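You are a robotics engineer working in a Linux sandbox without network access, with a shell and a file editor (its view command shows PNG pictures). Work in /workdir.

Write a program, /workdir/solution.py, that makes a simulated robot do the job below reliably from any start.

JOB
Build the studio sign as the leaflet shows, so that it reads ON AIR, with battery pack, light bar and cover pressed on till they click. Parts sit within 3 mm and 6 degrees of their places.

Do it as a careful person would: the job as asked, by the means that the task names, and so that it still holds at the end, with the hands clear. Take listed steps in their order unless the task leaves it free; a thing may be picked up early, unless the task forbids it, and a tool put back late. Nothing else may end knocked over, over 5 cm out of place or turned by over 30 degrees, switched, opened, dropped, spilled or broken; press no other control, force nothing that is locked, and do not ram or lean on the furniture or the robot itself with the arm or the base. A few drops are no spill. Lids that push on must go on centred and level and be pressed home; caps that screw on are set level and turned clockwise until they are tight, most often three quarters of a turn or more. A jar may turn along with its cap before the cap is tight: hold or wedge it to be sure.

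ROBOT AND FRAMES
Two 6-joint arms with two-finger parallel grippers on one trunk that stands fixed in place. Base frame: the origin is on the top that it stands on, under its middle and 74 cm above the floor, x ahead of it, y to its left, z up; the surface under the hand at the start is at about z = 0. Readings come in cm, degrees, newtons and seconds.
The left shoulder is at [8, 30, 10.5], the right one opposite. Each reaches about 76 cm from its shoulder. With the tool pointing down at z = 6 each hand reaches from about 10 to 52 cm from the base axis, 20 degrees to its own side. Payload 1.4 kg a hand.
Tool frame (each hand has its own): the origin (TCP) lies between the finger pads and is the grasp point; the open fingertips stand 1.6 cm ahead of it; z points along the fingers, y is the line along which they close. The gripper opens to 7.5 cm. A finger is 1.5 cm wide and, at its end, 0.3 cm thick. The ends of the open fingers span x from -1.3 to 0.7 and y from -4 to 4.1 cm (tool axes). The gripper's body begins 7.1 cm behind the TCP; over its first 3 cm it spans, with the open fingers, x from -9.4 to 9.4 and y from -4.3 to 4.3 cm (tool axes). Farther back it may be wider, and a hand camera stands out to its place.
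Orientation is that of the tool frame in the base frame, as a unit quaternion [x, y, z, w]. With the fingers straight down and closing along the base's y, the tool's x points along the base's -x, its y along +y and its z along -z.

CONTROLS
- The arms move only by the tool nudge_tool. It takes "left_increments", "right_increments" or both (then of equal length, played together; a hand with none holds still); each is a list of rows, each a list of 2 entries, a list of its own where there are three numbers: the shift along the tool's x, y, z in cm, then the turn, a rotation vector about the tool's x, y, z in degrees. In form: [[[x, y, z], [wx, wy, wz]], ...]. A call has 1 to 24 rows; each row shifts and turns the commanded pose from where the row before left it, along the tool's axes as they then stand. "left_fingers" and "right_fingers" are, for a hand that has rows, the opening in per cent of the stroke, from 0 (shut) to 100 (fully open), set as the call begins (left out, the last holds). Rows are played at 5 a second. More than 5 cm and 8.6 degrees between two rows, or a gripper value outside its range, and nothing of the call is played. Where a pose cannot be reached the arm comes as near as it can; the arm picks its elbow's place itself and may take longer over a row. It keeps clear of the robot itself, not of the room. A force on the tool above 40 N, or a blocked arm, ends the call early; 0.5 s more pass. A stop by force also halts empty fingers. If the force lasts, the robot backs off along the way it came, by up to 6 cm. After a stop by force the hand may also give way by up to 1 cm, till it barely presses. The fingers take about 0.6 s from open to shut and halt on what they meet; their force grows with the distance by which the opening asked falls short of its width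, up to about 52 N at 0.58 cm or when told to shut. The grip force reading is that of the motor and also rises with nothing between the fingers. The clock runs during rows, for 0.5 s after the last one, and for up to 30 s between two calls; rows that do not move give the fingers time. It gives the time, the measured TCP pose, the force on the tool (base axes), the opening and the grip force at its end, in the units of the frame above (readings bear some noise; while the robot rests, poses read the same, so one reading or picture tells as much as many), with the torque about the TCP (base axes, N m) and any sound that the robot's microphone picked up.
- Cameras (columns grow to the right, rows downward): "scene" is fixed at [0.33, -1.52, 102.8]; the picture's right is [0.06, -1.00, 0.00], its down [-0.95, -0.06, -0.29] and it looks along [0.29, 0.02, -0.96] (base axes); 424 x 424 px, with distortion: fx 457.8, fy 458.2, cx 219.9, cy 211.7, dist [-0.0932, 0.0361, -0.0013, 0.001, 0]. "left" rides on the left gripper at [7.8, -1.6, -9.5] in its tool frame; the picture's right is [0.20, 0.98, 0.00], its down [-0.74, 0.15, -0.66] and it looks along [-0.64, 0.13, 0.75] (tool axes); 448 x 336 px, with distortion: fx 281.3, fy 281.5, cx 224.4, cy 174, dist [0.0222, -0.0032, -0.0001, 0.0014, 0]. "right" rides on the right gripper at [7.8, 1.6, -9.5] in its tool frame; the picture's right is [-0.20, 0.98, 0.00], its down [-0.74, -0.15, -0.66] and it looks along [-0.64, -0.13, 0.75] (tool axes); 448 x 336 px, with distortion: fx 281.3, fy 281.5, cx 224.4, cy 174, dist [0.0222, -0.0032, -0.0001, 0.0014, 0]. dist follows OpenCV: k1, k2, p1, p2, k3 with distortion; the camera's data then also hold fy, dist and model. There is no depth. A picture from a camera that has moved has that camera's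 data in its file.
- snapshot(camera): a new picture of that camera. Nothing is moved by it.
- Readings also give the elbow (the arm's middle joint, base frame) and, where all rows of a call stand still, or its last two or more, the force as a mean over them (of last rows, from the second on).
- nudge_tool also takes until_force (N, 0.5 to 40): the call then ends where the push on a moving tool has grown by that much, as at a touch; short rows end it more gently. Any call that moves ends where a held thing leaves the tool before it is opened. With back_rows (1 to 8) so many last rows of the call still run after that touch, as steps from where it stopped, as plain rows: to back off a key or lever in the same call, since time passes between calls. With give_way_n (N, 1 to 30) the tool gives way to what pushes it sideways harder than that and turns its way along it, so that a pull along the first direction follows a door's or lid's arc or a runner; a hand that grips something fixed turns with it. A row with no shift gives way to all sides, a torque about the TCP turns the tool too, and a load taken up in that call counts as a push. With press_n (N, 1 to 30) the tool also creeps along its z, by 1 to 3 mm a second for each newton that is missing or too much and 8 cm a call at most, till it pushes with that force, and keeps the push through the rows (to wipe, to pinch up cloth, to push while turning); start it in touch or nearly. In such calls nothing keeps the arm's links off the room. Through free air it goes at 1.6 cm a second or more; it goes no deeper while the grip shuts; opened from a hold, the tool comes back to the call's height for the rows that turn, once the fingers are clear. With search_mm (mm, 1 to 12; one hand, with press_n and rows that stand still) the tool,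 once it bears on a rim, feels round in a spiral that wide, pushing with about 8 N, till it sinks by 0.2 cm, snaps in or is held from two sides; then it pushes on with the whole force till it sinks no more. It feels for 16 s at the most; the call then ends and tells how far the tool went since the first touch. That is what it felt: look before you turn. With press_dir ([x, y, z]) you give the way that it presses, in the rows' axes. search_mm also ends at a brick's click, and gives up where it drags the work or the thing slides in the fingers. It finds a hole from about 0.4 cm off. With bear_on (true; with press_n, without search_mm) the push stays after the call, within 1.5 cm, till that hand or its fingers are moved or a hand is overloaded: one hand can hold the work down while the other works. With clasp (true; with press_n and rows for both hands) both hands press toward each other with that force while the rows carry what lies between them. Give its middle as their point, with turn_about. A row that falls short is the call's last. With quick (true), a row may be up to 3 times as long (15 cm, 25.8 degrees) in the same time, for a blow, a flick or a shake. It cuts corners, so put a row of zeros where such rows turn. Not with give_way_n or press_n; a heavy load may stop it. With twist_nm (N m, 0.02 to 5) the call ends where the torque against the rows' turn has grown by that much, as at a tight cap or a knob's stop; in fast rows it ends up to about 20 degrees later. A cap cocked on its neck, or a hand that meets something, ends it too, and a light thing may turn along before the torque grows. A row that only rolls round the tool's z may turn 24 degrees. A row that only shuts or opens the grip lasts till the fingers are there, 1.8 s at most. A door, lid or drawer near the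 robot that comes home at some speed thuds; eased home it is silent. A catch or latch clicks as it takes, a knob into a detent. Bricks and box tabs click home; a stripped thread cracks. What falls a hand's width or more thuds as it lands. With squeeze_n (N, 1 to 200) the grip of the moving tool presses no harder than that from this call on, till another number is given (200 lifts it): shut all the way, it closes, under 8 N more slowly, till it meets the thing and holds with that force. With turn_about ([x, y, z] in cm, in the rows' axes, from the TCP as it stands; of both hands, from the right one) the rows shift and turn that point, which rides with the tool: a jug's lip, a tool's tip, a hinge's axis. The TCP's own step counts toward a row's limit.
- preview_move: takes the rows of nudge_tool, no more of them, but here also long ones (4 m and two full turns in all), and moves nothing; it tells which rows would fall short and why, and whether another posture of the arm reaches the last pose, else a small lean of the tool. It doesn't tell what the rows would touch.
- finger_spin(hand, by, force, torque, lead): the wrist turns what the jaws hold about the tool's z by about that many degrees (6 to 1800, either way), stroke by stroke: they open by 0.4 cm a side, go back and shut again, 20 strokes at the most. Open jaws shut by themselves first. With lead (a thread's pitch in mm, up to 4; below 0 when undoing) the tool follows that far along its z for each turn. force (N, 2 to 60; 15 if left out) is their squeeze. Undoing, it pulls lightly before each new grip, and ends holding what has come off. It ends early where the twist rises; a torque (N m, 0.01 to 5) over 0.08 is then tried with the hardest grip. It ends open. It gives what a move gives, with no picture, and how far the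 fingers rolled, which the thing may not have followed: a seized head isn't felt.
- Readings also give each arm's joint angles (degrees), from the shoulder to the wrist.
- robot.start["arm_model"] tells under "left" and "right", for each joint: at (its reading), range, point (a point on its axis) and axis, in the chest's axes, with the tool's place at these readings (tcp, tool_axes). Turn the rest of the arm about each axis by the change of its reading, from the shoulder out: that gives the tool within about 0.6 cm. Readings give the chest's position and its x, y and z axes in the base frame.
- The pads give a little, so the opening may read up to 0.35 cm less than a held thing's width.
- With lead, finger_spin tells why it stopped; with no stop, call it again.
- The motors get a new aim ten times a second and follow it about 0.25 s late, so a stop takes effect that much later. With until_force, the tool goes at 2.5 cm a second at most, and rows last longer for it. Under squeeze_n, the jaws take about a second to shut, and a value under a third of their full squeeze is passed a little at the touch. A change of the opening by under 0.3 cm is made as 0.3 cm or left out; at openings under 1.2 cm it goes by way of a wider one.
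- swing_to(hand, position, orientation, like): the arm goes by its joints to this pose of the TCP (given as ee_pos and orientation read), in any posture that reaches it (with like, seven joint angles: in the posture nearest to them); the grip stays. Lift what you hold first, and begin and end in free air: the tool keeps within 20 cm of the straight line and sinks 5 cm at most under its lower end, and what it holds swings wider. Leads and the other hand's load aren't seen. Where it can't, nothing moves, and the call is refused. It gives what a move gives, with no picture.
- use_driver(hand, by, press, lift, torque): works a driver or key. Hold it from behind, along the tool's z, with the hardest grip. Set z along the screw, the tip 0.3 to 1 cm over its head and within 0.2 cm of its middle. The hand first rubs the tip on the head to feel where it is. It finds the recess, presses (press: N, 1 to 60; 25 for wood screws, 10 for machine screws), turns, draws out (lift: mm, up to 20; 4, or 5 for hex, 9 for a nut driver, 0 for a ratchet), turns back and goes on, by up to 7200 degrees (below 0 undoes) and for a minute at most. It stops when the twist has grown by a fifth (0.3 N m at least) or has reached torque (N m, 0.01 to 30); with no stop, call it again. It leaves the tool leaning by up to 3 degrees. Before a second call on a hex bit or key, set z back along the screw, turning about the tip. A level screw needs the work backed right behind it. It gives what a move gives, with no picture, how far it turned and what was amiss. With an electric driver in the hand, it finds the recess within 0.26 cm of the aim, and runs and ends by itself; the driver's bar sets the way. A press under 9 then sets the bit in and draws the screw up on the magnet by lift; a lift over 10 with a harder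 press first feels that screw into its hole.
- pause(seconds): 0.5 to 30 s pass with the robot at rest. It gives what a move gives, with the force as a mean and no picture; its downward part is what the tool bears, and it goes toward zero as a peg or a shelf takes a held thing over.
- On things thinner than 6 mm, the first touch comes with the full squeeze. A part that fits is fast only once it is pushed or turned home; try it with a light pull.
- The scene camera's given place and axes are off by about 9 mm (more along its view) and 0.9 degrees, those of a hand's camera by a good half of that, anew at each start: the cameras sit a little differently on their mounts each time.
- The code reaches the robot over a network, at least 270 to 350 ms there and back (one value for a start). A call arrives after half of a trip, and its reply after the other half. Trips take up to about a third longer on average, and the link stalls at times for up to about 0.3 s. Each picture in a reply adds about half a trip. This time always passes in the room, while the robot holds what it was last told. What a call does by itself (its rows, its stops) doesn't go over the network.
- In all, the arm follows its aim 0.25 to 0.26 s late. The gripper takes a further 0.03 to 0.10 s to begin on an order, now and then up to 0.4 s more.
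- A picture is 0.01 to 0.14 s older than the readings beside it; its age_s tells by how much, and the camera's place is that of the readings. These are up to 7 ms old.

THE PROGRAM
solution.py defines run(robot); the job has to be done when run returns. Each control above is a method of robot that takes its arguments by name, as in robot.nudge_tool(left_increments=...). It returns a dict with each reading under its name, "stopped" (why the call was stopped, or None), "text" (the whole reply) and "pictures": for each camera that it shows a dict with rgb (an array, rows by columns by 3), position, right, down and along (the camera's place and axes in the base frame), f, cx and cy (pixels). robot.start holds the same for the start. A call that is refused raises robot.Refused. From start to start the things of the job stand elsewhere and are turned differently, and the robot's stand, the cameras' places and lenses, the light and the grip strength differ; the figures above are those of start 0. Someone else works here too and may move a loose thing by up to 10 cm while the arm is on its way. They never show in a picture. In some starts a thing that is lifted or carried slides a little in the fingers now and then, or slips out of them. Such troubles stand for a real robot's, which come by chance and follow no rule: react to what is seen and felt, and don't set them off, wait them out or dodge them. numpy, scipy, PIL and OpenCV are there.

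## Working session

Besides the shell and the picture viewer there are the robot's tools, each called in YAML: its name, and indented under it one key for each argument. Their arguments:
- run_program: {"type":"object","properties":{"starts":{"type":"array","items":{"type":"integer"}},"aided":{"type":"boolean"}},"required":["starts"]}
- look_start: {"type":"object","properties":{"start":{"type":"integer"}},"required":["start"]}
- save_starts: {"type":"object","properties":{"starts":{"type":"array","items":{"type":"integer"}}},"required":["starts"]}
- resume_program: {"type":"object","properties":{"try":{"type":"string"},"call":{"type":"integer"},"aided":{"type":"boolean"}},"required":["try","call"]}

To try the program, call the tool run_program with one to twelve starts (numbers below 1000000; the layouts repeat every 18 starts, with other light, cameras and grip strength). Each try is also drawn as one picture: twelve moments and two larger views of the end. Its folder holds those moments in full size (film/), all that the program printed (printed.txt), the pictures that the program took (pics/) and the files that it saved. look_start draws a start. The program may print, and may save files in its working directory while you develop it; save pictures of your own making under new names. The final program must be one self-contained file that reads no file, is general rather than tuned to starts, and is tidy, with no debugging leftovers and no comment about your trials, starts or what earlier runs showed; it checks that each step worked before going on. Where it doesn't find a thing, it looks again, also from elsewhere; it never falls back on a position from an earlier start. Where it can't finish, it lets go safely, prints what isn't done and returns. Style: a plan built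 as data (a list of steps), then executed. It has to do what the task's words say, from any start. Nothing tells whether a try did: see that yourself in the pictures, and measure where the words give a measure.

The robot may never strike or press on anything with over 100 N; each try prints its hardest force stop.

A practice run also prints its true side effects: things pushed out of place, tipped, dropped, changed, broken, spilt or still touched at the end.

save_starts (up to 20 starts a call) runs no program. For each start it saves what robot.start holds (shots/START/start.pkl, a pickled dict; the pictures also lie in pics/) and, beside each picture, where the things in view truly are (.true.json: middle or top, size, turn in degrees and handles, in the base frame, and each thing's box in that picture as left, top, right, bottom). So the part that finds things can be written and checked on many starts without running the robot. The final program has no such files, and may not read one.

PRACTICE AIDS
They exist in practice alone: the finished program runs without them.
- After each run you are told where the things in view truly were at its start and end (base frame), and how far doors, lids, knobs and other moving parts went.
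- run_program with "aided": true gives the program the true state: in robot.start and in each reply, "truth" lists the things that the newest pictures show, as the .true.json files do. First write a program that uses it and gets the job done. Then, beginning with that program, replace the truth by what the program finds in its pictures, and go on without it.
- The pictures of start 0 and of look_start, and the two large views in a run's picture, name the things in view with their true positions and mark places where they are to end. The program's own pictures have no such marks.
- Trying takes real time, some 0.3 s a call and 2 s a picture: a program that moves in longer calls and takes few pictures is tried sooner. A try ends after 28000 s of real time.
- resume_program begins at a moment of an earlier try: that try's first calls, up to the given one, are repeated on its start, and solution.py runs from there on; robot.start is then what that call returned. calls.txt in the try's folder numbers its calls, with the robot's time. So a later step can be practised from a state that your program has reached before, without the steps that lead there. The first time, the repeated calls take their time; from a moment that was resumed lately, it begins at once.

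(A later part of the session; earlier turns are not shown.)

```bash
cd /workdir; cat src/l_skills.py src/m_seat.py; for f in aid rec mk e10 off common sv mock; do echo "# ---- $f"; cat dev/$f.py; done
```

```text
# ---------------------------------------------------------------- handling the parts

TIPS = np.array([(-0.15, -1, 1.6), (-0.15, 1, 1.6), (0, 0, -1.0)])
RESTING_SPREAD = np.diag([0.5, 0.5, 0.15, 0.7, 0.7, 3]) ** 2


def underside(part):
    return part.shape.corners[::2]


class Hands:
    """Picks parts up, passes them on and puts them down."""

    def __init__(self, world, eyes, planner):
        self.world, self.eyes, self.planner = world, eyes, planner

    def held(self, arm):
        """The present hold as an option for the planner."""
        grasp = copy.copy(arm.grasp)
        grasp.T = inv(arm.hold)
        return Option(0, arm, grasp)

    def watcher(self, arm, place):
        """Takes the other hand to where it sees the held part come down on a place; None if it cannot get there."""
        part, other = arm.part, self.world.other(arm)
        other.fingers(STROKE)
        keep_clear = [b for h in (0, part.depth + 3) for b in arm.boxes(arm.joints(shift(0, 0, h) @ place @ inv(arm.hold)))]
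        low = apply(shift(0, 0, part.depth + 0.5) @ place, underside(part))
        points = np.vstack([low, (low + low.mean(0)) / 2, low + (0, 0, part.shape.high[2] / 2)])
        return self.eyes.go_to_see([other], points, 14 + part.shape.high[0],
                                   lambda sight: 10 * (np.abs(sight @ place[:3, 1]) - 0.7) ** 2 + 10 * (sight[:, 2] + 0.55) ** 2,
                                   [part], keep_clear)

    def check_hold(self, arm, slack, watcher=None):
        """Looks how the part sits in the hand."""
        views = [self.eyes.look(eye) for eye in (arm, watcher) if eye]
        if arm.part.tall and not watcher:
            views.append(self.eyes.scene())
        h0=arm.hold
        fit = self.eyes.measure_held(arm, views, slack)
        if fit < 0.45:
            fit = self.eyes.measure_held(arm, views, 1.2)
        print('  hold', ' '.join('%.2f'%getattr(v,'fit',0) for v in views), 'fit %.2f'%fit, untwist(arm.hold@inv(h0),h0[:3,3]), 'truth', truth_off(self.eyes.robot, arm.part, arm.pose()@arm.hold))

    def close_on(self, arm, part, grasp, place):
        """Shuts the fingers on the part; the pads centre it, the rest of its pose stays as it was."""
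        arm.fingers(0)
        if not -0.45 < arm.opening - grasp.width < 0.2:
            arm.fingers(min(STROKE, max(arm.opening, grasp.width) + RELEASE_GAP))
            return False
        off = untwist(inv(grasp.T) @ inv(place) @ arm.pose(), FINGERTIP)
        print('  closed', grasp.width, arm.opening, off)
        arm.part, arm.grasp = part, grasp
        arm.hold = grasp.between_pads(inv(arm.pose()) @ place)
        return True

    def pick_up(self, part, option):
        arm, grasp = option.arm, option.grasp
        arm.fingers(option.opening)
        self.world.travel(arm, arm.joints(self.planner.ways_in(part, grasp, part.pose, option.lean)[-1]))
        for attempt in range(3):
            place, fit = self.eyes.fit_part(part, part.pose, [self.eyes.look(arm)], RESTING_SPREAD)
            if attempt == 0: print('  pick fit %.2f' % fit, untwist(place @ inv(part.pose), apply(place, part.middle)))
            if fit < 0.3:
                part.lose(part.pose)
                raise Trouble(f"the {part.name} is not where it was")
            part.pose = place
            tools = self.planner.ways_in(part, grasp, place, option.lean)
            miss = apply(inv(tools[-1]) @ arm.pose(), FINGERTIP) - FINGERTIP
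            if np.linalg.norm(miss[:2]) < 0.35:
                break
            arm.slide(tools[-1])
        arm.slide(tools[1])
        arm.slide(tools[0], step=0.35)
        arm.settle(tools[0], TIPS, 0.15, 2)
        if not self.close_on(arm, part, grasp, place):
            arm.slide(tools[-1])
            part.lose(part.pose)
            raise Trouble(f"the fingers missed the {part.name}")
        arm.slide(shift(0, 0, LIFT) @ arm.pose(), step=0.5)

    def let_go(self, arm):
        part, grasp = arm.part, self.held(arm).grasp
        part.pose = arm.pose() @ arm.hold
        arm.part = None
        arm.fingers(min(STROKE, grasp.width + RELEASE_GAP))
        arm.slide(arm.pose() @ shift(0, 0, -stand_off(part, grasp)), step=0.5)

    def set_down(self, arm, place):
        part = arm.part
        self.world.travel(arm, arm.joints(shift(0, 0, LIFT) @ place @ inv(arm.hold)))
        self.check_hold(arm, 0.4)
        arm.slide(shift(0, 0, 0.8) @ place @ inv(arm.hold))
        arm.slide(shift(0, 0, -0.2) @ place @ inv(arm.hold), step=0.2, touching=True)
        print('  down', untwist(arm.pose() @ arm.hold @ inv(place), place[:3, 3]))
        self.let_go(arm)

    def hand_over(self, giver, place, option):
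        part, taker = giver.part, option.arm
        taker.fingers(min(STROKE, option.grasp.width + APPROACH_GAP))
        self.world.travel(giver, giver.joints(place @ inv(giver.hold)))
        self.check_hold(giver, 0.4)
        place = giver.pose() @ giver.hold
        self.world.travel(taker, taker.joints(self.planner.ways_in(part, option.grasp, place)[-1]), False)
        for attempt in range(3):
            view = self.eyes.look(taker)
            place, fit = self.eyes.fit_part(part, giver.pose() @ giver.hold, [view], np.diag([0.4, 0.4, 0.4, 1, 1, 1]) ** 2)
            print('  hand-over fit %.2f' % fit, untwist(place @ inv(giver.pose() @ giver.hold), apply(place, part.middle)))
            tools = self.planner.ways_in(part, option.grasp, place)
            miss = apply(inv(tools[-1]) @ taker.pose(), FINGERTIP) - FINGERTIP
            if np.linalg.norm(miss[:2]) < 0.35:
                break
            taker.slide(tools[-1])
        taker.slide(tools[1])
        taker.slide(tools[0], step=0.35)
        taker.settle(tools[0], TIPS, 0.15, 2)
        if not self.close_on(taker, part, option.grasp, place):
            taker.slide(tools[-1])
            raise Trouble(f"the fingers missed the {part.name}")
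        self.let_go(giver)

    def bring(self, part):
        """Takes the part, by as many transfers as it needs, into a hand that can seat it."""
        for transfer in range(6):
            arm = next((arm for arm in self.world.arms.values() if arm.part is part), None)
            if arm is None:
                self.eyes.locate(part)
                picks = self.planner.picks(part, part.pose)
                move = self.planner.next_move(part, picks)
                self.pick_up(part, next(p for p in picks if (p.arm, p.grasp) == (move.arm, move.grasp)))
                continue
            move = self.planner.next_move(part, [self.held(arm)])
            print(part.name, arm.side, move.move, round(move.cost, 1), arm.grasp.T[:3, 2], arm.reply['t'])
            if move.move == "seat":
                return arm, move.seat
            if move.move == "set down":
                self.set_down(arm, move.place)
            else:
                self.hand_over(arm, move.place, move.taker)
        raise Trouble(f"the {part.name} could not be brought to its place")


# ---------------------------------------------------------------- fitting the parts into the sign

HOVER, ENTERED, CAPTURE, FLEX = 0.5, 0.6, 0.12, 0.017
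DIPS, ENTRIES, PRESSES = 9, 3, (15, 21, 27, 31)
REACHES = (0.25, 0.3, 0.35, 0.4, 0.45, 0.5, 0.55, 0.6)
ZIGZAG = [reach * (-1) ** k * Y for k, reach in enumerate(REACHES)]
STAR = [reach * rot(Z, 153 * k) @ Y for k, reach in enumerate(np.repeat(REACHES[:5], 2))]


def wiggle(force):
    """A push straight down that sways round a little, to help a part down its lead-in."""
    return [-Z * force * 0.6] + [force * (0.3 * rot(Z, turn) @ X - Z) for turn in range(0, 576, 72)] + [-Z * force]


def captured(landings, holes, blur):
    return 1 / (1 + np.exp(np.minimum(30, (cdist(landings, holes, "chebyshev") - CAPTURE) / blur)))


class Opening:
    """The opening for a held part. Both ends of the part's underside are given as offsets from its rim, the first end first."""

    def __init__(self, arm, seat, end):
        self.arm, half = arm, arm.part.shape.high[0]
        self.turn = np.eye(4) if end > 0 else HALF_TURN
        self.rim = shift(0, 0, arm.part.depth) @ seat @ self.turn
        self.marks = np.array([(half, 0, 0), (-half, 0, 0)])

    def point(self, end):
        return apply(self.arm.hold @ self.turn, self.marks[end])

    def ends(self):
        return apply(inv(self.rim) @ self.arm.pose() @ self.arm.hold @ self.turn, self.marks) - self.marks

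    def tool(self, ends):
        first, second = self.marks + ends
        along = unit(first - second)
        across = unit(np.cross(Z, along))
        place = pose(np.column_stack([along, across, np.cross(along, across)]), (first + second) / 2)
        return self.rim @ place @ self.turn @ inv(self.arm.hold)

    def sinks(self):
        """Tells whether a short part has gone in; one that stands in the lead-in is helped by a push."""
        depth = -self.ends()[:, 2].mean()
        for force, least in ((5, -1), (10, -0.08)):
            if least < depth < 0.45:
                self.arm.push(self.arm.hold[:3, 3], wiggle(force))
                depth = -self.ends()[:, 2].mean() - FLEX * force
                print('       push', force, '%.2f' % depth)  #DBG
        return depth > 0.35

    def dip(self):
        """Dips a short part onto the rim, each time where the opening is now most likely to be, until it goes in."""
        holes = lattice(*[np.arange(-0.6, 0.61, 0.06)] * 2, [0])
        chances, correction = np.exp(-0.5 * (holes ** 2).sum(1) / 0.16 ** 2), np.zeros(3)
        for _ in range(DIPS):
            aim = holes[(captured(holes, holes, 0.05) @ chances).argmax()]
            self.arm.slide(*[self.tool(aim + correction + h * Z) for h in (1.0, 0.7, -0.65)], step=0.3, touching=True)
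            landing = self.ends().mean(0) * (1, 1, 0)
            print('     dip', aim[:2], self.ends().ravel())  #DBG
            if self.sinks():
                return np.abs(self.ends().mean(0)[:2]).max() < 0.7
            chances *= 1 - 0.7 * captured([landing], holes, 0.03)[0]
            correction = np.clip(correction - 0.6 * (landing - aim), -0.5, 0.5)
            self.arm.relax()
        return False

    def rub(self, hover, end, strokes, holding=(0, 0, 0)):
        """Bears on the rim with one end of a long part and rubs about until it sinks in; gives how deep it is then.

        Meanwhile the first end can be kept where it is by a holding force.
        """
        arm, point = self.arm, self.point(end)
        weight, steady = arm.bias_for(point, -Z), arm.bias_for(self.point(0), self.rim[:3, :3] @ holding)
        softness = -arm.jacobian(point)[2] @ weight
        most = min(5, 2 / softness, (40 if arm.part.tall else 28) / np.linalg.norm(arm.pose()[:2, :3] @ point))
        force, windup, trim, searched = min(3, most, 0.75 / softness), 0.4, np.zeros((2, 3)), (strokes is STAR, 1, 0)
        aim = hover.copy()
        aim[end, 2] = -0.1
        arm.slide(self.tool(hover), step=0.25, touching=True)
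        arm.slide(self.tool(hover), start=self.tool(hover), bias=steady)
        arm.slide(self.tool(aim), start=self.tool(hover), step=0.2, bias=steady + weight * force)
        for stroke in [*strokes, None]:
            depth, miss = -self.ends()[end, 2], self.ends() - aim
            print('     rub', end, self.ends().ravel(), 'w %.2f F %.1f' % (windup, force), trim.ravel())  #DBG
            if abs(miss[end, 1]) > 0.95 or end and miss[0, 0] > 0.55:
                return -math.inf
            if depth > min(ENTERED, 0.55 * arm.part.depth) or stroke is None:
                return depth if abs(miss[end, 1]) < 0.6 else -math.inf
            if end:
                trim[:, 2] = np.maximum(-1, trim[:, 2] - 0.7 * np.maximum(0, miss[:, 2] - 0.3))
            elif strokes is ZIGZAG:
                trim[:, 0] = np.clip(trim[0, 0] - 0.5 * miss[0, 0], -0.5, 0.3)
            way = unit((stroke - miss[end]) * searched + 0.01 * stroke)
            goal, force = aim + trim, min(most, 1.2 * force)
            goal[end] += stroke + windup * way - max(0, depth) * Z
            arm.slide(self.tool(goal), step=0.22, bias=steady + weight * force)
            short = (stroke - (self.ends() - aim)[end]) * searched
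            windup = np.clip(windup + 0.5 * short @ way, 0, 1.3)
            trim[end] += 0.5 * short


class Fitter:
    """Brings a held part into its opening and presses it home."""

    def __init__(self, world, hands):
        self.world, self.hands = world, hands

    def height(self, arm, seat):
        """How far the highest corner of the held part's underside is above its seat."""
        return apply(arm.pose() @ arm.hold, underside(arm.part))[:, 2].max() - seat[2, 3]

    def enter(self, arm, seat, watcher):
        """Brings the part a little way into its opening: a short part at once, a long one end by end."""
        part = arm.part
        in_slot = part.long and not part.on_pins
        first = np.outer((HOVER, HOVER + part.long + 0.9 * part.tall), Z) - in_slot * (0.35 - 0.2 * part.tall) * X
        opening = max((Opening(arm, seat, end) for end in (1, -1)),
                      key=lambda o: min(6, leeway(arm.joints(o.tool(first)))) - np.linalg.norm(o.point(0)) / 10)
        arm.slide(opening.tool(first + 0.5 * Z), step=0.5)
        self.hands.check_hold(arm, 0.15, watcher)
        if not part.long:
            return opening.dip()
        if opening.rub(first, 0, ZIGZAG if in_slot else STAR) < 0.4:
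            return False
        found = opening.ends()[0] * (part.on_pins, 1, 0) + 0.1 * in_slot * X
        second = found + np.outer((-min(1.2, 0.8 * part.depth), HOVER + 0.2), Z)
        if part.tall:
            return opening.rub(second, 1, ZIGZAG, 2 * X) > 0.4
        return opening.rub(second, 1, ZIGZAG, in_slot * X - 1.3 * Z) > 0.1

    def lower(self, arm, seat):
        """Runs a tall part down between its rails; tells whether it got to the bottom."""
        for level in (5.5, 3, 1.5, -0.3):
            arm.slide(shift(0, 0, level) @ seat @ inv(arm.hold), step=0.45, touching=True)
            print('   lower', level, '%.2f' % self.height(arm, seat))  #DBG
            if self.height(arm, seat) > max(level, 0) + 1.2:
                return False
        return True

    def press_home(self, arm, seat):
        """Presses the part down, harder each time, until it clicks or, if it has no catch, stands on its seat."""
        part = arm.part
        for force in PRESSES if part.clicks else (5, 9):
            if not arm.clicked:
                arm.push(arm.hold[:3, 3], [-Z * force * share for share in (0.7, 0.9, 1, 1)] if part.clicks else wiggle(force))
                print('   press', force, arm.clicked, '%.2f' % self.height(arm, seat), arm.reply[arm.side + '_force'])  #DBG
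                if arm.hitch or not part.clicks and self.height(arm, seat) < 0.2:
                    break
        home = arm.clicked if part.clicks else self.height(arm, seat) < 0.55
        arm.relax()
        return home

    def seat(self, arm, seat):
        """Seats the held part and lets go of it; a part that will not go in is lifted clear again."""
        part = arm.part
        self.world.travel(arm, arm.joints(shift(0, 0, part.depth + 2.5) @ seat @ inv(arm.hold)))
        watcher = self.hands.watcher(arm, seat) if part.tall else None
        self.hands.check_hold(arm, 0.5, watcher)
        arm.clicked = False
        for _ in range(ENTRIES):
            entered = self.enter(arm, seat, watcher) or arm.clicked
            print('  entered', entered, arm.reply['t'])  #DBG
            if entered and (not part.tall or self.lower(arm, seat)) and self.press_home(arm, seat):
                self.hands.let_go(arm)
                part.pose = seat
                return
            arm.slide(shift(0, 0, part.depth + 1.8 - self.height(arm, seat)) @ arm.pose(), step=0.4)
            self.hands.check_hold(arm, 0.5, watcher)
        raise Trouble(f"the {part.name} did not go into its place")
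# ---- aid
NAMES={'battery pack':'battery pack','light bar':'light bar',**{'letter '+c:c.lower()+'-shaped letter' for c in 'ONRIA'},'red panel':'red panel','cover':'sign cover'}
def make_parts(): return [battery_pack(),light_bar()]+[letter(c) for c in 'ONRIA']+[red_panel(),sign_cover()]
def truth_poses(part,t,b):
    ce=np.array(t['centre'])-b
    if t['tilt']<45: Rs=[rot(Z,t['yaw']+k)@rot(X,s*t['tilt']) for k in(0,180) for s in ((1,-1) if t['tilt']>1 else (1,))]
    else: Rs=[rot(Z,t['yaw']+k)@rot(X,90+s*(t['tilt']-90))@rot(Z,m) for k in(0,180) for m in(0,180) for s in ((1,-1) if t['tilt']>92 else (1,))]
    return [pose(R,ce)@shift(-part.middle) for R in Rs]
def surroundings(y): return [box((-.2,y-21.2,0),(15,y+21.2,30),pose(rot(Y,27),(16,0,0))),box((36,-150,0),(50,150,100)),box((7.3,37,0),(18,120,7.5)),box((14,52,0),(40,120,28)),box((-16,-62,0),(14,-38,15))]
TRUTH={}
def note_truth(r):
    for t in r.get('truth',[]): TRUTH[t['name']]=t
def aided_locate(self,part):
    w=self.world;note_truth(self.robot.snapshot(camera='scene'));b=np.array(TRUTH['blue work board']['centre'])*(1,1,0)
    P=truth_poses(part,TRUTH[NAMES[part.name]],b)
    if part.pose is None: part.known=0
    if getattr(part,'known',0):
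        T=min(P,key=lambda T:gap(T,part.pose)[1]);print('  locate: belief vs truth',untwist(part.pose@inv(T),T[:3,3]))
        if gap(T,part.pose)[0]<1: return
    part.pose=P[0];part.known=1
    if len(P)==2 and len(part.seats)==2: return
    n=P[0][:3,1] if abs(P[0][2,1])<.5 else P[0][:3,2]
    arm=self.go_to_see(list(w.arms.values()),apply(P[0],part.shape.corners),24 if part.shape.high[0]>5 else 16,lambda s:8*(np.abs(s@n)-.7)**2*3,[part])
    v=self.look(arm)
    def led(T):
        if 'bar' not in part.name or T[:3,2]@unit(v.T[:3,3]-T[:3,3])<.15: return 0
        c=v.lookup(v.rgb,v.project(apply(T,lattice(np.arange(-8.8,9,1.6),[0],[2.2]))));y=np.median((c[:,1]-c[:,2])/c.sum(1));print('  led',y);return .3 if y>.06 else -.3
    R=sorted(((T,f+led(T)) for T,f in (self.fit_part(part,T,[v],RESTING_SPREAD*(4 if 'panel' in part.name else 1)) for T in P)),key=lambda r:-r[1]);print('  locate',part.name,np.array([r[1] for r in R]));part.pose=R[0][0]
Eyes.locate=aided_locate
def setup(robot,cp=None):
    robot=Counted(robot);w=World(robot);e=Eyes(robot,w);pl=Planner(w);h=Hands(w,e,pl)
    w.parts={p.name:p for p in make_parts()}
    if cp:
        more=restore(robot,w,e,cp);TRUTH.update(more['truth']);return robot,w,e,pl,h,more
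    note_truth(robot.start)
    for arm in w.arms.values():
        arm.sweep([arm.q,np.array([0,12,70,84,90,0.]),np.array([0,-20,96,80,90,0.]),PARKED]);print('mount',e.calibrate_mount(arm))
    e.find_site();note_truth(robot.last);b=np.array(TRUTH['blue work board']['centre'])*(1,1,0)
    w.surroundings=surroundings(TRUTH['studio sign leaflet']['centre'][1]-b[1] if 'studio sign leaflet' in TRUTH else 0)
    for p in w.parts.values():
        if NAMES[p.name] in TRUTH: p.pose=truth_poses(p,TRUTH[NAMES[p.name]],b)[0]
    pts=lattice((-11,-2),(-10,10),[3.2])
    for side,s in SIDE.items():
        arm=w.arms[side]
        for az,dist,dy in ((-60,34,0),(10,28,8)):
            d=rot(Z,az*s)@rot(Y,55)@X
            if e.go_to_see([arm],pts+(0,dy*s,0),dist,lambda s:8*(1-s@d)): print('cal %.2f'%e.look(arm).fit)
    return robot,w,e,pl,h,{}
def truth_off(robot,part,T):
    note_truth(robot.last);t=TRUTH[NAMES[part.name]];b=np.array(TRUTH['blue work board']['centre'])*(1,1,0)
    return str(np.array(t['centre'])-b-apply(T,part.middle))+f" {t['yaw']} {t['tilt']}"
# ---- rec

# ---- development only
import pickle,time,sys
np.set_printoptions(precision=2,suppress=True,linewidth=200)
_n=[0]
_View_init=View.__init__
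def _init(self,picture):
    _View_init(self,picture);self.picture=picture
View.__init__=_init
def keep(view,tag,**more):
    d=dict(picture=view.picture,T=view.T,free=np.packbits(view.free),tag=tag,fit=getattr(view,'fit',0),**more)
    pickle.dump(d,open(f'v{_n[0]:03d}.pkl','wb'));_n[0]+=1
_log=open('log.txt','w',buffering=1);_print=print
def print(*a,**k): _print(*a,file=_log,**k)
class Counted:
    def __init__(s,robot,n=0): s.robot=robot;s.n=n;s.start=robot.start;s.Refused=robot.Refused;s.last=robot.start
    def __getattr__(s,k):
        f=getattr(s.robot,k)
        def g(**a):
            r=f(**a);s.n+=1;s.last=r
            odd=[l for l in r.get('text','').split('\n') if l.strip() and not l.startswith(('t:','left_','right_','chest ','left joints allow','right joints allow','truth','stops so far','stopped in'))]
            if (odd or r.get('stopped')) and k!='snapshot': print('    !',s.n,(r.get('stopped') or '')[:110],[o[:150] for o in odd])
            return r
        return g
_look=Eyes.look
def _rec_look(self,arm):
    v=_look(self,arm)
    keep(v,'look',side=arm.side,call=getattr(self.robot,'n',0),parts={p.name:p.pose for p in self.world.standing()},held={a.part.name:a.pose()@a.hold for a in self.world.arms.values() if a.part})
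    return v
Eyes.look=_rec_look
def checkpoint(robot,w,e,tag,**more):
    d=dict(n=robot.n,cal=w.calibration.__dict__,scene=e.scene_pose,sur=w.surroundings,more=more,parts={p.name:(p.pose,p.seated) for p in w.parts.values()},
      arms={s:dict(mount=a.mount,q=a.q,lead=a.lead,heading=a.heading,hold=a.hold,opening=a.opening,part=a.part and a.part.name,grasp=a.grasp and a.grasp.__dict__) for s,a in w.arms.items()})
    pickle.dump(d,open(f'cp_{tag}.pkl','wb'));print('checkpoint',tag,robot.n)
def restore(robot,w,e,d):
    robot.n=d['n'];w.calibration.__dict__.update(d['cal']);e.scene_pose=d['scene'];w.surroundings=d['sur']
    for n,(P,s) in d['parts'].items(): w.parts[n].pose,w.parts[n].seated=P,s
    for s,x in d['arms'].items():
        a=w.arms[s];a.__dict__.update(x);a.part=w.parts.get(x['part'])
        if x['grasp']: a.grasp=Grasp.__new__(Grasp);a.grasp.__dict__.update(x['grasp'])
    return d['more']

_follow=Arm.follow;_moves=open('moves.txt','w',buffering=1)
def _rec_follow(self,postures,*a,**k):
    q0,h0,l0=self.q,self.heading,self.lead;r=_follow(self,postures,*a,**k);R=self.reply;s=self.side
    _moves.write(repr([self.robot.n if hasattr(self.robot,'n') else 0,s,len(postures),int(k.get('touching',0))]+[np.round(x,3).tolist() for x in (q0,postures[-1],self.q,h0,self.heading,l0,self.lead,R[s+'_force'],R[s+'_wrist_torque'])])+'\n');return r
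Arm.follow=_rec_follow
# ---- mk
"""python3 dev/mk.py experiment [checkpoint.pkl ...]"""
import sys,glob,base64,zlib,pickle
s=''.join(open(f).read() for f in sorted(glob.glob('/workdir/src/*.py')))
if len(sys.argv)>1:
    s+=open('/workdir/dev/rec.py').read()
    for f in sys.argv[1].split(','):
        if f: s+=open(f'/workdir/dev/{f}.py').read()
    cps=[pickle.load(open(f,'rb')) for f in sys.argv[2:]]
    s+=f"\nimport base64,zlib\nCPS=pickle.loads(zlib.decompress(base64.b64decode({base64.b64encode(zlib.compress(pickle.dumps(cps)))!r})))\n"
    s+="def pick_cp(robot): return min(CPS,key=lambda d:sum(np.abs(np.delete(robot.start[s+'_joint angles'],2)-d['arms'][s]['q']).sum() for s in SIDE))\n"
    print('calls',[(f,d['n']) for f,d in zip(sys.argv[2:],cps)])
open('/workdir/solution.py','w').write(s)
# ---- e10
def run(robot):
    robot,w,e,pl,h,more=setup(robot);f=Fitter(w,e,h);rng=np.random.default_rng(5)
    f.checkpoint=lambda arm,seat:None
    def disturb(arm):
        P=arm.pose()@arm.hold;d=rng.normal(size=6)*(.12,.12,0,0,0,.5)*f.noise;print('   imposed',d[[0,1,5]]);arm.hold=inv(arm.pose())@twist(d,P[:3,3])@P
    f.disturb=disturb
    for name in ['battery pack','light bar','red panel','cover']:
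      part=w.parts[name];print('==',name)
      for again in range(3):
        try:
            arm,seat=h.bring(part)
            w.travel(arm, arm.joints(shift(0, 0, part.depth + 2.5) @ seat @ inv(arm.hold)))
            watcher = h.watcher(arm, seat) if part.tall else None
            h.check_hold(arm, 0.5, watcher)
            checkpoint(robot,w,e,name.split()[-1],truth=TRUTH,seat=seat,side=arm.side,name=name)
            n=1+part.tall+part.on_pins
            for k in range(n+3):
                f.noise=k<n;t=arm.reply['t']
                ok=f.enter(arm,seat,watcher);f.debug(arm,seat,f'TRIAL {k} {ok} {arm.reply["t"]-t:.0f}s',True)
                if ok and k>=n: break
                arm.slide(shift(0,0,part.depth+1.5-f.height(arm,seat))@arm.pose(),step=.4)
            else: return
            arm.clicked=False
            if part.tall: f.lower(arm,seat)
            f.press(arm, arm.hold[:3, 3], PRESSES if part.clicks else (5,))
            h.let_go(arm);part.pose=seat;f.eyes.look(arm);print('  result',arm.clicked,truth_off(robot,part,seat));break
        except Trouble as x: print('TROUBLE',x)
      else: return
# ---- off
"""offline world from a checkpoint"""
import sys,os,pickle,time
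sys.path.insert(0,'/workdir/dev');os.makedirs('/tmp/off',exist_ok=True);os.chdir('/tmp/off')
import glob
for f in sorted(glob.glob('/workdir/src/*.py')): exec(open(f).read())
exec(open('/workdir/dev/rec.py').read());exec(open('/workdir/dev/aid.py').read());print=_print
class R0:
    start=pickle.load(open('/workdir/shots/0/start.pkl','rb'));Refused=Exception
def load(run,tag): return setup(R0(),pickle.load(open(f'/workdir/runs/{run}/cp_{tag}.pkl','rb')))
# ---- common
import sys,time;sys.path.insert(0,'/workdir/dev')
from mont import *
import os
for f in sorted(os.listdir('/workdir/src')):
    if f[0] in os.environ.get('MODS','abcdefghijklmnopqrstuvwxyz'): exec(open(f'/workdir/src/{f}').read())
from scipy.optimize import least_squares
np.set_printoptions(precision=2,suppress=True,linewidth=200)
def overlay(v,items,s=2,box=None,col=(255,255,0),g=1.3):
    im=(255*np.clip(v.rgb/255,0,1)**(1/g)).astype(np.uint8);im[~v.free]//=2
    x0,y0,x1,y1=box or (0,0,*v.size)
    im=cv2.warpAffine(im,np.array([[s,0,-s*x0],[0,s,-s*y0]],float),(int((x1-x0)*s),int((y1-y0)*s)),flags=cv2.INTER_CUBIC)
    for k,(sh,T) in enumerate(items):
        i=visible_edges(v,sh,T,[o for j,o in enumerate(items) if j!=k])
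        for p in v.project(apply(T,sh.points[i])): cv2.circle(im,tuple(np.rint((p-(x0,y0))*s*4).astype(int)),3 if s<3 else 5,col,-1,cv2.LINE_AA,2)
    return im
def views(run):
    out=[]
    for f in sorted(glob.glob(f'/workdir/runs/{run}/v*.pkl')):
        d=pickle.load(open(f,'rb'));v=View(d['picture']);v.__dict__.update({k:x for k,x in d.items() if k!='free'})
        v.free=np.unpackbits(d['free'])[:v.size[0]*v.size[1]].reshape(v.size[::-1])>0;out.append(v)
    return out
RUNS=sorted(os.path.basename(d) for d in glob.glob('/workdir/runs/010*'))
# ---- sv
__name__='x';exec(open('/workdir/dev/plantest.py').read())
PARTS={p.name:p for p in make_parts()}
V=views(sys.argv[1]);sc=float(sys.argv[2]);cols=int(sys.argv[3]);ims=[]
for i in sys.argv[4:]:
    v=V[int(i)];it=[(SITE,np.eye(4))]+[(PARTS[n].shape,T) for n,T in {**getattr(v,'parts',{}),**getattr(v,'held',{})}.items()]
    im=overlay(v,it,sc);cv2.putText(im,f"{i} {getattr(v,'side','')} c{getattr(v,'call',0)} {v.fit:.2f}",(4,18),0,.6,(0,255,255),2);ims.append(im)
mont(ims,cols,'/workdir/v/m.png')
# ---- mock
"""kinematic stand-in: python3 dev/mock.py starts..."""
import sys,os,time,pickle,traceback;sys.path.insert(0,'/workdir/dev')
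from lay import things
os.makedirs('/tmp/mock%d'%os.getpid(),exist_ok=True);os.chdir('/tmp/mock%d'%os.getpid())
exec(open('/workdir/solution.py').read())
VERB=os.environ.get('V')
def print(*a,**k):
    if VERB or str(a[0]).startswith('TROUBLE') or 'no observer' in str(a[0]): _print(*a,**k)
keep=lambda *a,**k:None
Arm.band=lambda s:np.zeros(6);BACKLASH=np.zeros(6)
class Mock:
    class Refused(Exception): pass
    def __init__(s,n):
        s.start=pickle.load(open(f'/workdir/shots/{n}/start.pkl','rb'));s.truth=list(things(n).values());s.start['truth']=s.truth
        s.T={h:forward(h,np.delete(s.start[h+'_joint angles'],2))[0] for h in SIDE};s.open={h:7.5 for h in SIDE};s.t=0;s.pics=0;s.calls=0;s.width=0
    def reply(s):
        r=dict(t=round(s.t),stopped=None,text='',heard='snap',truth=s.truth)
        for h,T in s.T.items():
            q=inverse(h,T);assert leeway(q)>-4,(h,q)
            r.update({h+'_joint angles':np.insert(q,2,0),h+'_ee_pos':T[:3,3],h+'_orientation':Rotation.from_matrix(T[:3,:3]).as_quat(),h+'_opening':s.open[h],h+'_force':[0,0,0],h+'_wrist_torque':[0,0,0],h+'_finger_force':0})
        return r
    def nudge_tool(s,**k):
        s.calls+=1
        for h in SIDE:
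            rows=k.get(h+'_increments',[]);assert len(rows)<=24;s.t+=.2*len(rows)+.45
            for a,b in rows: assert np.linalg.norm(a)<=5 and np.linalg.norm(b)<=8.6;s.T[h]=s.T[h]@pose(from_rotvec(b),a)
            if h+'_fingers' in k: s.open[h]=k[h+'_fingers']*.075 or s.width
        return s.reply()
    def snapshot(s,camera): s.pics+=1;s.t+=.3;return dict(truth=s.truth)
class V0: fit=1
def look(self,arm):
    self.robot.snapshot(camera=arm.side);c=self.world.calibration;c.learn(arm.side,arm.q,arm.pose()[:3,3],np.eye(6)*100,np.zeros(6));return V0()
Eyes.look=look;Eyes.calibrate_mount=lambda s,a:1;Eyes.fit_part=lambda s,p,T,v,c:(T,1)
Eyes.scene=lambda s:V0()
def find_site(s): s.world.calibration.stand=shift(-np.array(TRUTH['blue work board']['centre'])*(1,1,0))
Eyes.find_site=find_site
_close=Hands.close_on
def close_on(s,arm,part,grasp,place): M.width=grasp.width;return _close(s,arm,part,grasp,place)
Hands.close_on=close_on
def locate(s,part):
    if part.pose is None: raise Trouble('unknown '+part.name)
    if not hasattr(part,'known'):
        P=truth_poses(part,TRUTH[NAMES[part.name]],np.array(TRUTH['blue work board']['centre'])*(1,1,0));part.pose=P[RNG.integers(len(P))];part.known=1
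Eyes.locate=locate
for n in sys.argv[1:]:
    n=int(n);RNG=np.random.default_rng(n);M=Mock(n%18);TRUTH.clear();t=time.time()
    try: run(M)
    except Exception: _print(traceback.format_exc()[-700:])
    _print('start',n,'t',round(M.t),'calls',M.calls,'pics',M.pics,'cpu',round(time.time()-t),flush=True)
```

```bash
cd /workdir; cat dev/lay.py dev/plantest.py dev/mont.py; python3 dev/lay.py | cut -c1-260; ls shots; ls shots/0 shots/0/pics; ls runs/010_start1 | head -40
```

```text
import json,glob
def things(s):
    out={}
    for c in('scene','left','right'):
        for t in json.load(open(f'/workdir/shots/{s}/pics/000_{c}.true.json'))['things']: out.setdefault(t['name'],t)
    return out
if __name__=='__main__':
  for s in range(18):
    T=things(s);b=T['blue work board']['centre']
    l=f'{s:2d} B{b[0]:.0f},{b[1]:.0f} '
    for n,k in[('O','o-shaped letter'),('N','n-shaped letter'),('A','a-shaped letter'),('I','i-shaped letter'),('R','r-shaped letter'),('bar','light bar'),('bat','battery pack')]:
        t=T.get(k)
        l+=f"{n}:?? " if not t else f"{n}({t['centre'][0]:.0f},{t['centre'][1]:.0f},{t['centre'][2]:.1f} y{t['yaw']:.0f} t{t['tilt']}) "
    for k in('red panel','sign cover'):
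        t=T.get(k); l+= '?' if not t else f"[{t['centre'][0]-b[0]:.1f},{t['centre'][1]-b[1]:.1f} y{t['yaw']:.0f} t{t['tilt']}]"
    print(l)
exec(open('/workdir/dev/common.py').read())
from lay import things
NAMES={'battery pack':'battery pack','light bar':'light bar',**{'letter '+c:c.lower()+'-shaped letter' for c in 'ONRIA'},'red panel':'red panel','cover':'sign cover'}
def make_parts(): return [battery_pack(),light_bar()]+[letter(c) for c in 'ONRIA']+[red_panel(),sign_cover()]
def truth_poses(part,t,b):
    ce=np.array(t['centre'])-b
    if t['tilt']<45: Rs=[rot(Z,t['yaw']+k) for k in(0,180)]
    else: Rs=[rot(Z,t['yaw']+k)@rot(X,90+s*(t['tilt']-90))@rot(Z,m) for k in(0,180) for m in(0,180) for s in ((1,-1) if t['tilt']>92 else (1,))]
    return [pose(R,ce)@shift(-part.middle) for R in Rs]
def surroundings(y): return [box((-.2,y-21.5,0),(15,y+21.5,30),pose(rot(Y,27),(16,0,0))),box((36,-150,0),(50,150,100)),box((7.3,37,0),(18,120,7.5)),box((14,52,0),(40,120,28)),box((-16,-62,0),(14,-37,15))]
if __name__=='__main__':
  class R: pass
  for s in map(int,sys.argv[1:]):
    r=R();r.start=pickle.load(open(f'/workdir/shots/{s}/start.pkl','rb'));w=World(r);tr=things(s);b=np.array(tr['blue work board']['centre'])*(1,1,0)
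    w.calibration.stand=shift(-b);w.surroundings=surroundings(tr['studio sign leaflet']['centre'][1]-b[1] if 'studio sign leaflet' in tr else 0)
    for p in make_parts():
        if NAMES[p.name] in tr: P=truth_poses(p,tr[NAMES[p.name]],b);p.pose=P[np.random.default_rng(s).integers(len(P))];w.parts[p.name]=p
    pl=Planner(w);line=f'{s}: '
    for p in w.parts.values():
        t=time.time();line+=p.name.split()[-1]+'['
        try:
            holds=pl.picks(p,p.pose)
            for k in range(5):
                m=pl.next_move(p,holds);line+=f"{m.arm.side[0]}{m.grasp.width:.1f}{m.move[:3]}{m.cost:.0f} "
                if m.move=='seat': break
                if m.move=='set down': p.pose=m.place;holds=pl.picks(p,p.pose)
                else: holds=[Option(0,m.taker.arm,m.taker.grasp)]
        except Trouble as x: line+=f'FAIL({len(holds)}) '
        p.pose=p.seats[0];line+=f'{time.time()-t:.0f}s] '
    print(line,flush=True)
import sys,pickle,glob,cv2,numpy as np
def load(run,i):
    f=glob.glob(f'/workdir/runs/{run:03d}_*/snap{i:03d}_*.pkl')[0]
    return pickle.load(open(f,'rb'))
def mont(ims,cols,out):
    H=max(i.shape[0] for i in ims);W=max(i.shape[1] for i in ims)
    rows=-(-len(ims)//cols);M=np.zeros((rows*H,cols*W,3),np.uint8)
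    for k,im in enumerate(ims): M[k//cols*H:k//cols*H+im.shape[0],k%cols*W:k%cols*W+im.shape[1]]=im
    cv2.imwrite(out,M[:,:,::-1])
if __name__=='__main__':
    run=int(sys.argv[1]);sc=float(sys.argv[2]);cols=int(sys.argv[3]);ims=[]
    for i in sys.argv[4:]:
        im=list(load(run,int(i))['pictures'].values())[0]['rgb']
        im=cv2.resize(np.ascontiguousarray(im[::-1,::-1]),None,fx=sc,fy=sc,interpolation=cv2.INTER_CUBIC)
        cv2.putText(im,i,(5,20),0,.7,(255,255,0),2);ims.append(im)
    mont(ims,cols,'/workdir/v/m.png')
 0 B36,-4 O(22,17,3.5 y-174 t0) N(43,28,3.5 y75 t0) A(54,28,0.6 y126 t91) I(55,22,0.6 y104 t91) R(27,23,3.5 y-134 t0) bar(42,4,1.3 y-61 t90) bat(48,-17,2.0 y-110 t0) [0.0,-18.3 y0 t3][0.0,-29.5 y0 t0]
 1 B36,-4 O(20,12,2.9 y88 t0) N(54,29,0.6 y114 t91) A(50,21,3.5 y132 t0) I(44,28,3.5 y130 t0) R(27,35,0.6 y146 t91) bar(40,0,1.7 y-90 t0) bat(45,3,2.0 y155 t0) [0.0,-18.3 y0 t3][0.0,-29.5 y0 t0]
 2 B36,-4 O(29,13,3.5 y90 t0) N(36,18,3.5 y-90 t0) A(40,24,3.5 y177 t0) I(39,38,1.4 y-88 t98) R(31,26,3.5 y41 t0) bar(42,5,1.3 y63 t90) bat(35,-27,2.0 y91 t0) [0.0,-18.3 y0 t3][0.0,-29.5 y0 t0]
 3 B36,-4 O(17,16,2.9 y151 t0) N(49,29,3.5 y85 t0) A(40,22,3.5 y131 t0) I(34,35,0.6 y-154 t91) R(17,25,0.6 y77 t91) bar(46,8,1.3 y-83 t90) bat(44,-7,2.0 y-116 t0) [0.0,-18.3 y0 t3][0.0,-29.5 y0 t0]
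 4 B36,-14 O(18,-6,0.6 y136 t91) N(50,20,3.5 y-39 t0) A(40,10,3.5 y175 t0) I(45,8,3.5 y-85 t0) R(21,11,3.5 y46 t0) bar(42,-20,1.3 y108 t90) bat(43,-8,2.0 y10 t0) [0.0,-18.3 y0 t3][0.0,-29.5 y0 t0]
 5 B36,-4 O(14,15,2.9 y-79 t0) N(36,18,3.5 y-90 t0) A(48,29,3.5 y-61 t0) I(39,18,3.5 y77 t0) R(31,26,3.5 y77 t0) bar(40,0,1.7 y-90 t0) bat(46,6,2.0 y175 t0) [0.0,-18.3 y0 t3][0.0,-29.5 y0 t0]
 6 B36,-24 O(32,-6,3.5 y153 t0) N(41,4,3.5 y-99 t0) A(48,3,3.5 y33 t0) I(36,7,3.5 y-90 t0) R(12,6,2.9 y94 t0) bar(45,-17,1.3 y110 t90) bat(43,-37,2.0 y78 t0) [0.0,-18.3 y0 t3][0.0,-29.5 y0 t0]
 7 B36,-9 O(18,-4,2.9 y-59 t0) N(36,13,3.5 y-90 t0) A(53,21,0.6 y-137 t91) I(39,21,3.5 y7 t0) R(18,14,2.9 y-144 t0) bar(43,-4,1.3 y-102 t90) bat(46,-18,2.0 y166 t0) [0.0,-18.3 y0 t3][0.0,-29.5 y0 t0]
 8 B36,-24 O(17,-15,2.9 y64 t0) N(41,-1,3.5 y158 t0) A(43,7,3.5 y135 t0) I(50,8,3.5 y78 t0) R(8,5,2.9 y-160 t0) bar(44,-18,1.3 y100 t90) bat(47,-31,2.0 y-8 t0) [0.0,-18.3 y0 t3][0.0,-29.5 y0 t0]
 9 B36,-4 O(18,3,2.9 y101 t0) N(36,18,3.5 y-90 t0) A(55,26,1.1 y-3 t106) I(39,25,3.5 y-62 t0) R(18,16,0.9 y147 t94) bar(43,3,1.3 y77 t90) bat(44,-13,2.0 y-64 t0) [0.0,-18.3 y0 t3][0.0,-29.5 y0 t0]
10 B36,-9 O(31,8,3.5 y38 t0) N(44,22,3.5 y-25 t0) A(56,22,0.6 y84 t91) I(49,24,3.5 y-68 t0) R(18,24,2.9 y-83 t0) bar(41,-1,1.3 y69 t90) bat(49,-17,2.0 y-1 t0) [0.0,-18.3 y0 t3][0.0,-29.5 y0 t0]
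11 B36,-24 O(29,-6,3.5 y-147 t0) N(50,10,3.5 y9 t0) A(40,2,3.5 y45 t0) I(50,4,3.5 y-128 t0) R(13,5,2.9 y-36 t0) bar(40,-28,1.3 y-101 t90) bat(46,-25,2.0 y-81 t0) [0.0,-18.3 y0 t3][0.0,-29.5 y0 t0]
12 B36,6 O(24,23,3.5 y42 t0) N(53,33,0.6 y-76 t91) A(44,40,3.5 y162 t0) I(40,28,3.5 y-40 t0) R(14,46,2.9 y130 t0) bar(45,1,1.3 y98 t90) bat(37,-17,2.0 y-138 t0) [0.0,-18.3 y0 t3][0.0,-29.5 y0 t0]
13 B36,-4 O(31,19,3.5 y38 t0) N(48,29,3.5 y148 t0) A(47,22,3.5 y59 t0) I(39,30,3.5 y-55 t0) R(26,34,2.9 y144 t0) bar(46,-0,1.3 y-90 t90) bat:?? [0.0,-18.3 y0 t3][0.0,-29.5 y0 t0]
14 B30,-9 O(13,-6,0.9 y-42 t94) N(49,20,0.6 y-113 t91) A(44,15,3.5 y-167 t0) I(32,30,0.6 y23 t91) R(25,23,3.5 y-153 t0) bar(39,3,1.3 y109 t90) bat(42,-12,2.0 y146 t0) [0.0,-18.3 y0 t3][0.0,-29.5 y0 t0]
15 B30,-9 O(18,12,3.5 y-15 t0) N(49,23,0.6 y106 t91) A(34,30,0.6 y180 t91) I(36,17,3.5 y-3 t0) R(25,16,3.5 y82 t0) bar(42,-12,1.3 y-92 t90) bat(35,-10,2.0 y-145 t0) [0.0,-18.3 y0 t3][0.0,-29.5 y0 t0]
16 B36,-4 O(23,13,3.5 y149 t0) N(40,29,3.5 y-129 t0) A(46,18,3.5 y81 t0) I(36,22,3.5 y25 t0) R:?? bar(46,3,1.3 y81 t90) bat(43,-12,2.0 y-132 t0) [0.0,-18.3 y0 t3][0.0,-29.5 y0 t0]
17 B30,-9 O(24,9,3.5 y-9 t0) N(41,20,3.5 y167 t0) A(44,15,3.5 y25 t0) I(30,19,3.5 y2 t0) R(7,14,2.9 y161 t0) bar(36,-7,1.3 y96 t90) bat(42,2,2.0 y-99 t0) [0.0,-18.3 y0 t3][0.0,-29.5 y0 t0]
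0
1
10
11
12
13
14
15
16
17
2
3
4
5
6
7
8
9
shots/0:
pics
start.pkl

shots/0/pics:
000_left.json
000_left.png
000_left.true.json
000_right.json
000_right.png
000_right.true.json
000_scene.json
000_scene.png
000_scene.true.json
calls.txt
film
film.png
log.txt
pics
printed.txt
solution.py
v000.pkl
v001.pkl
v002.pkl
v003.pkl
v004.pkl
v005.pkl
v006.pkl
v007.pkl
v008.pkl
v009.pkl
v010.pkl
v011.pkl
v012.pkl
v013.pkl
v014.pkl
v015.pkl
v016.pkl
v017.pkl
v018.pkl
v019.pkl
v020.pkl
v021.pkl
v022.pkl
```

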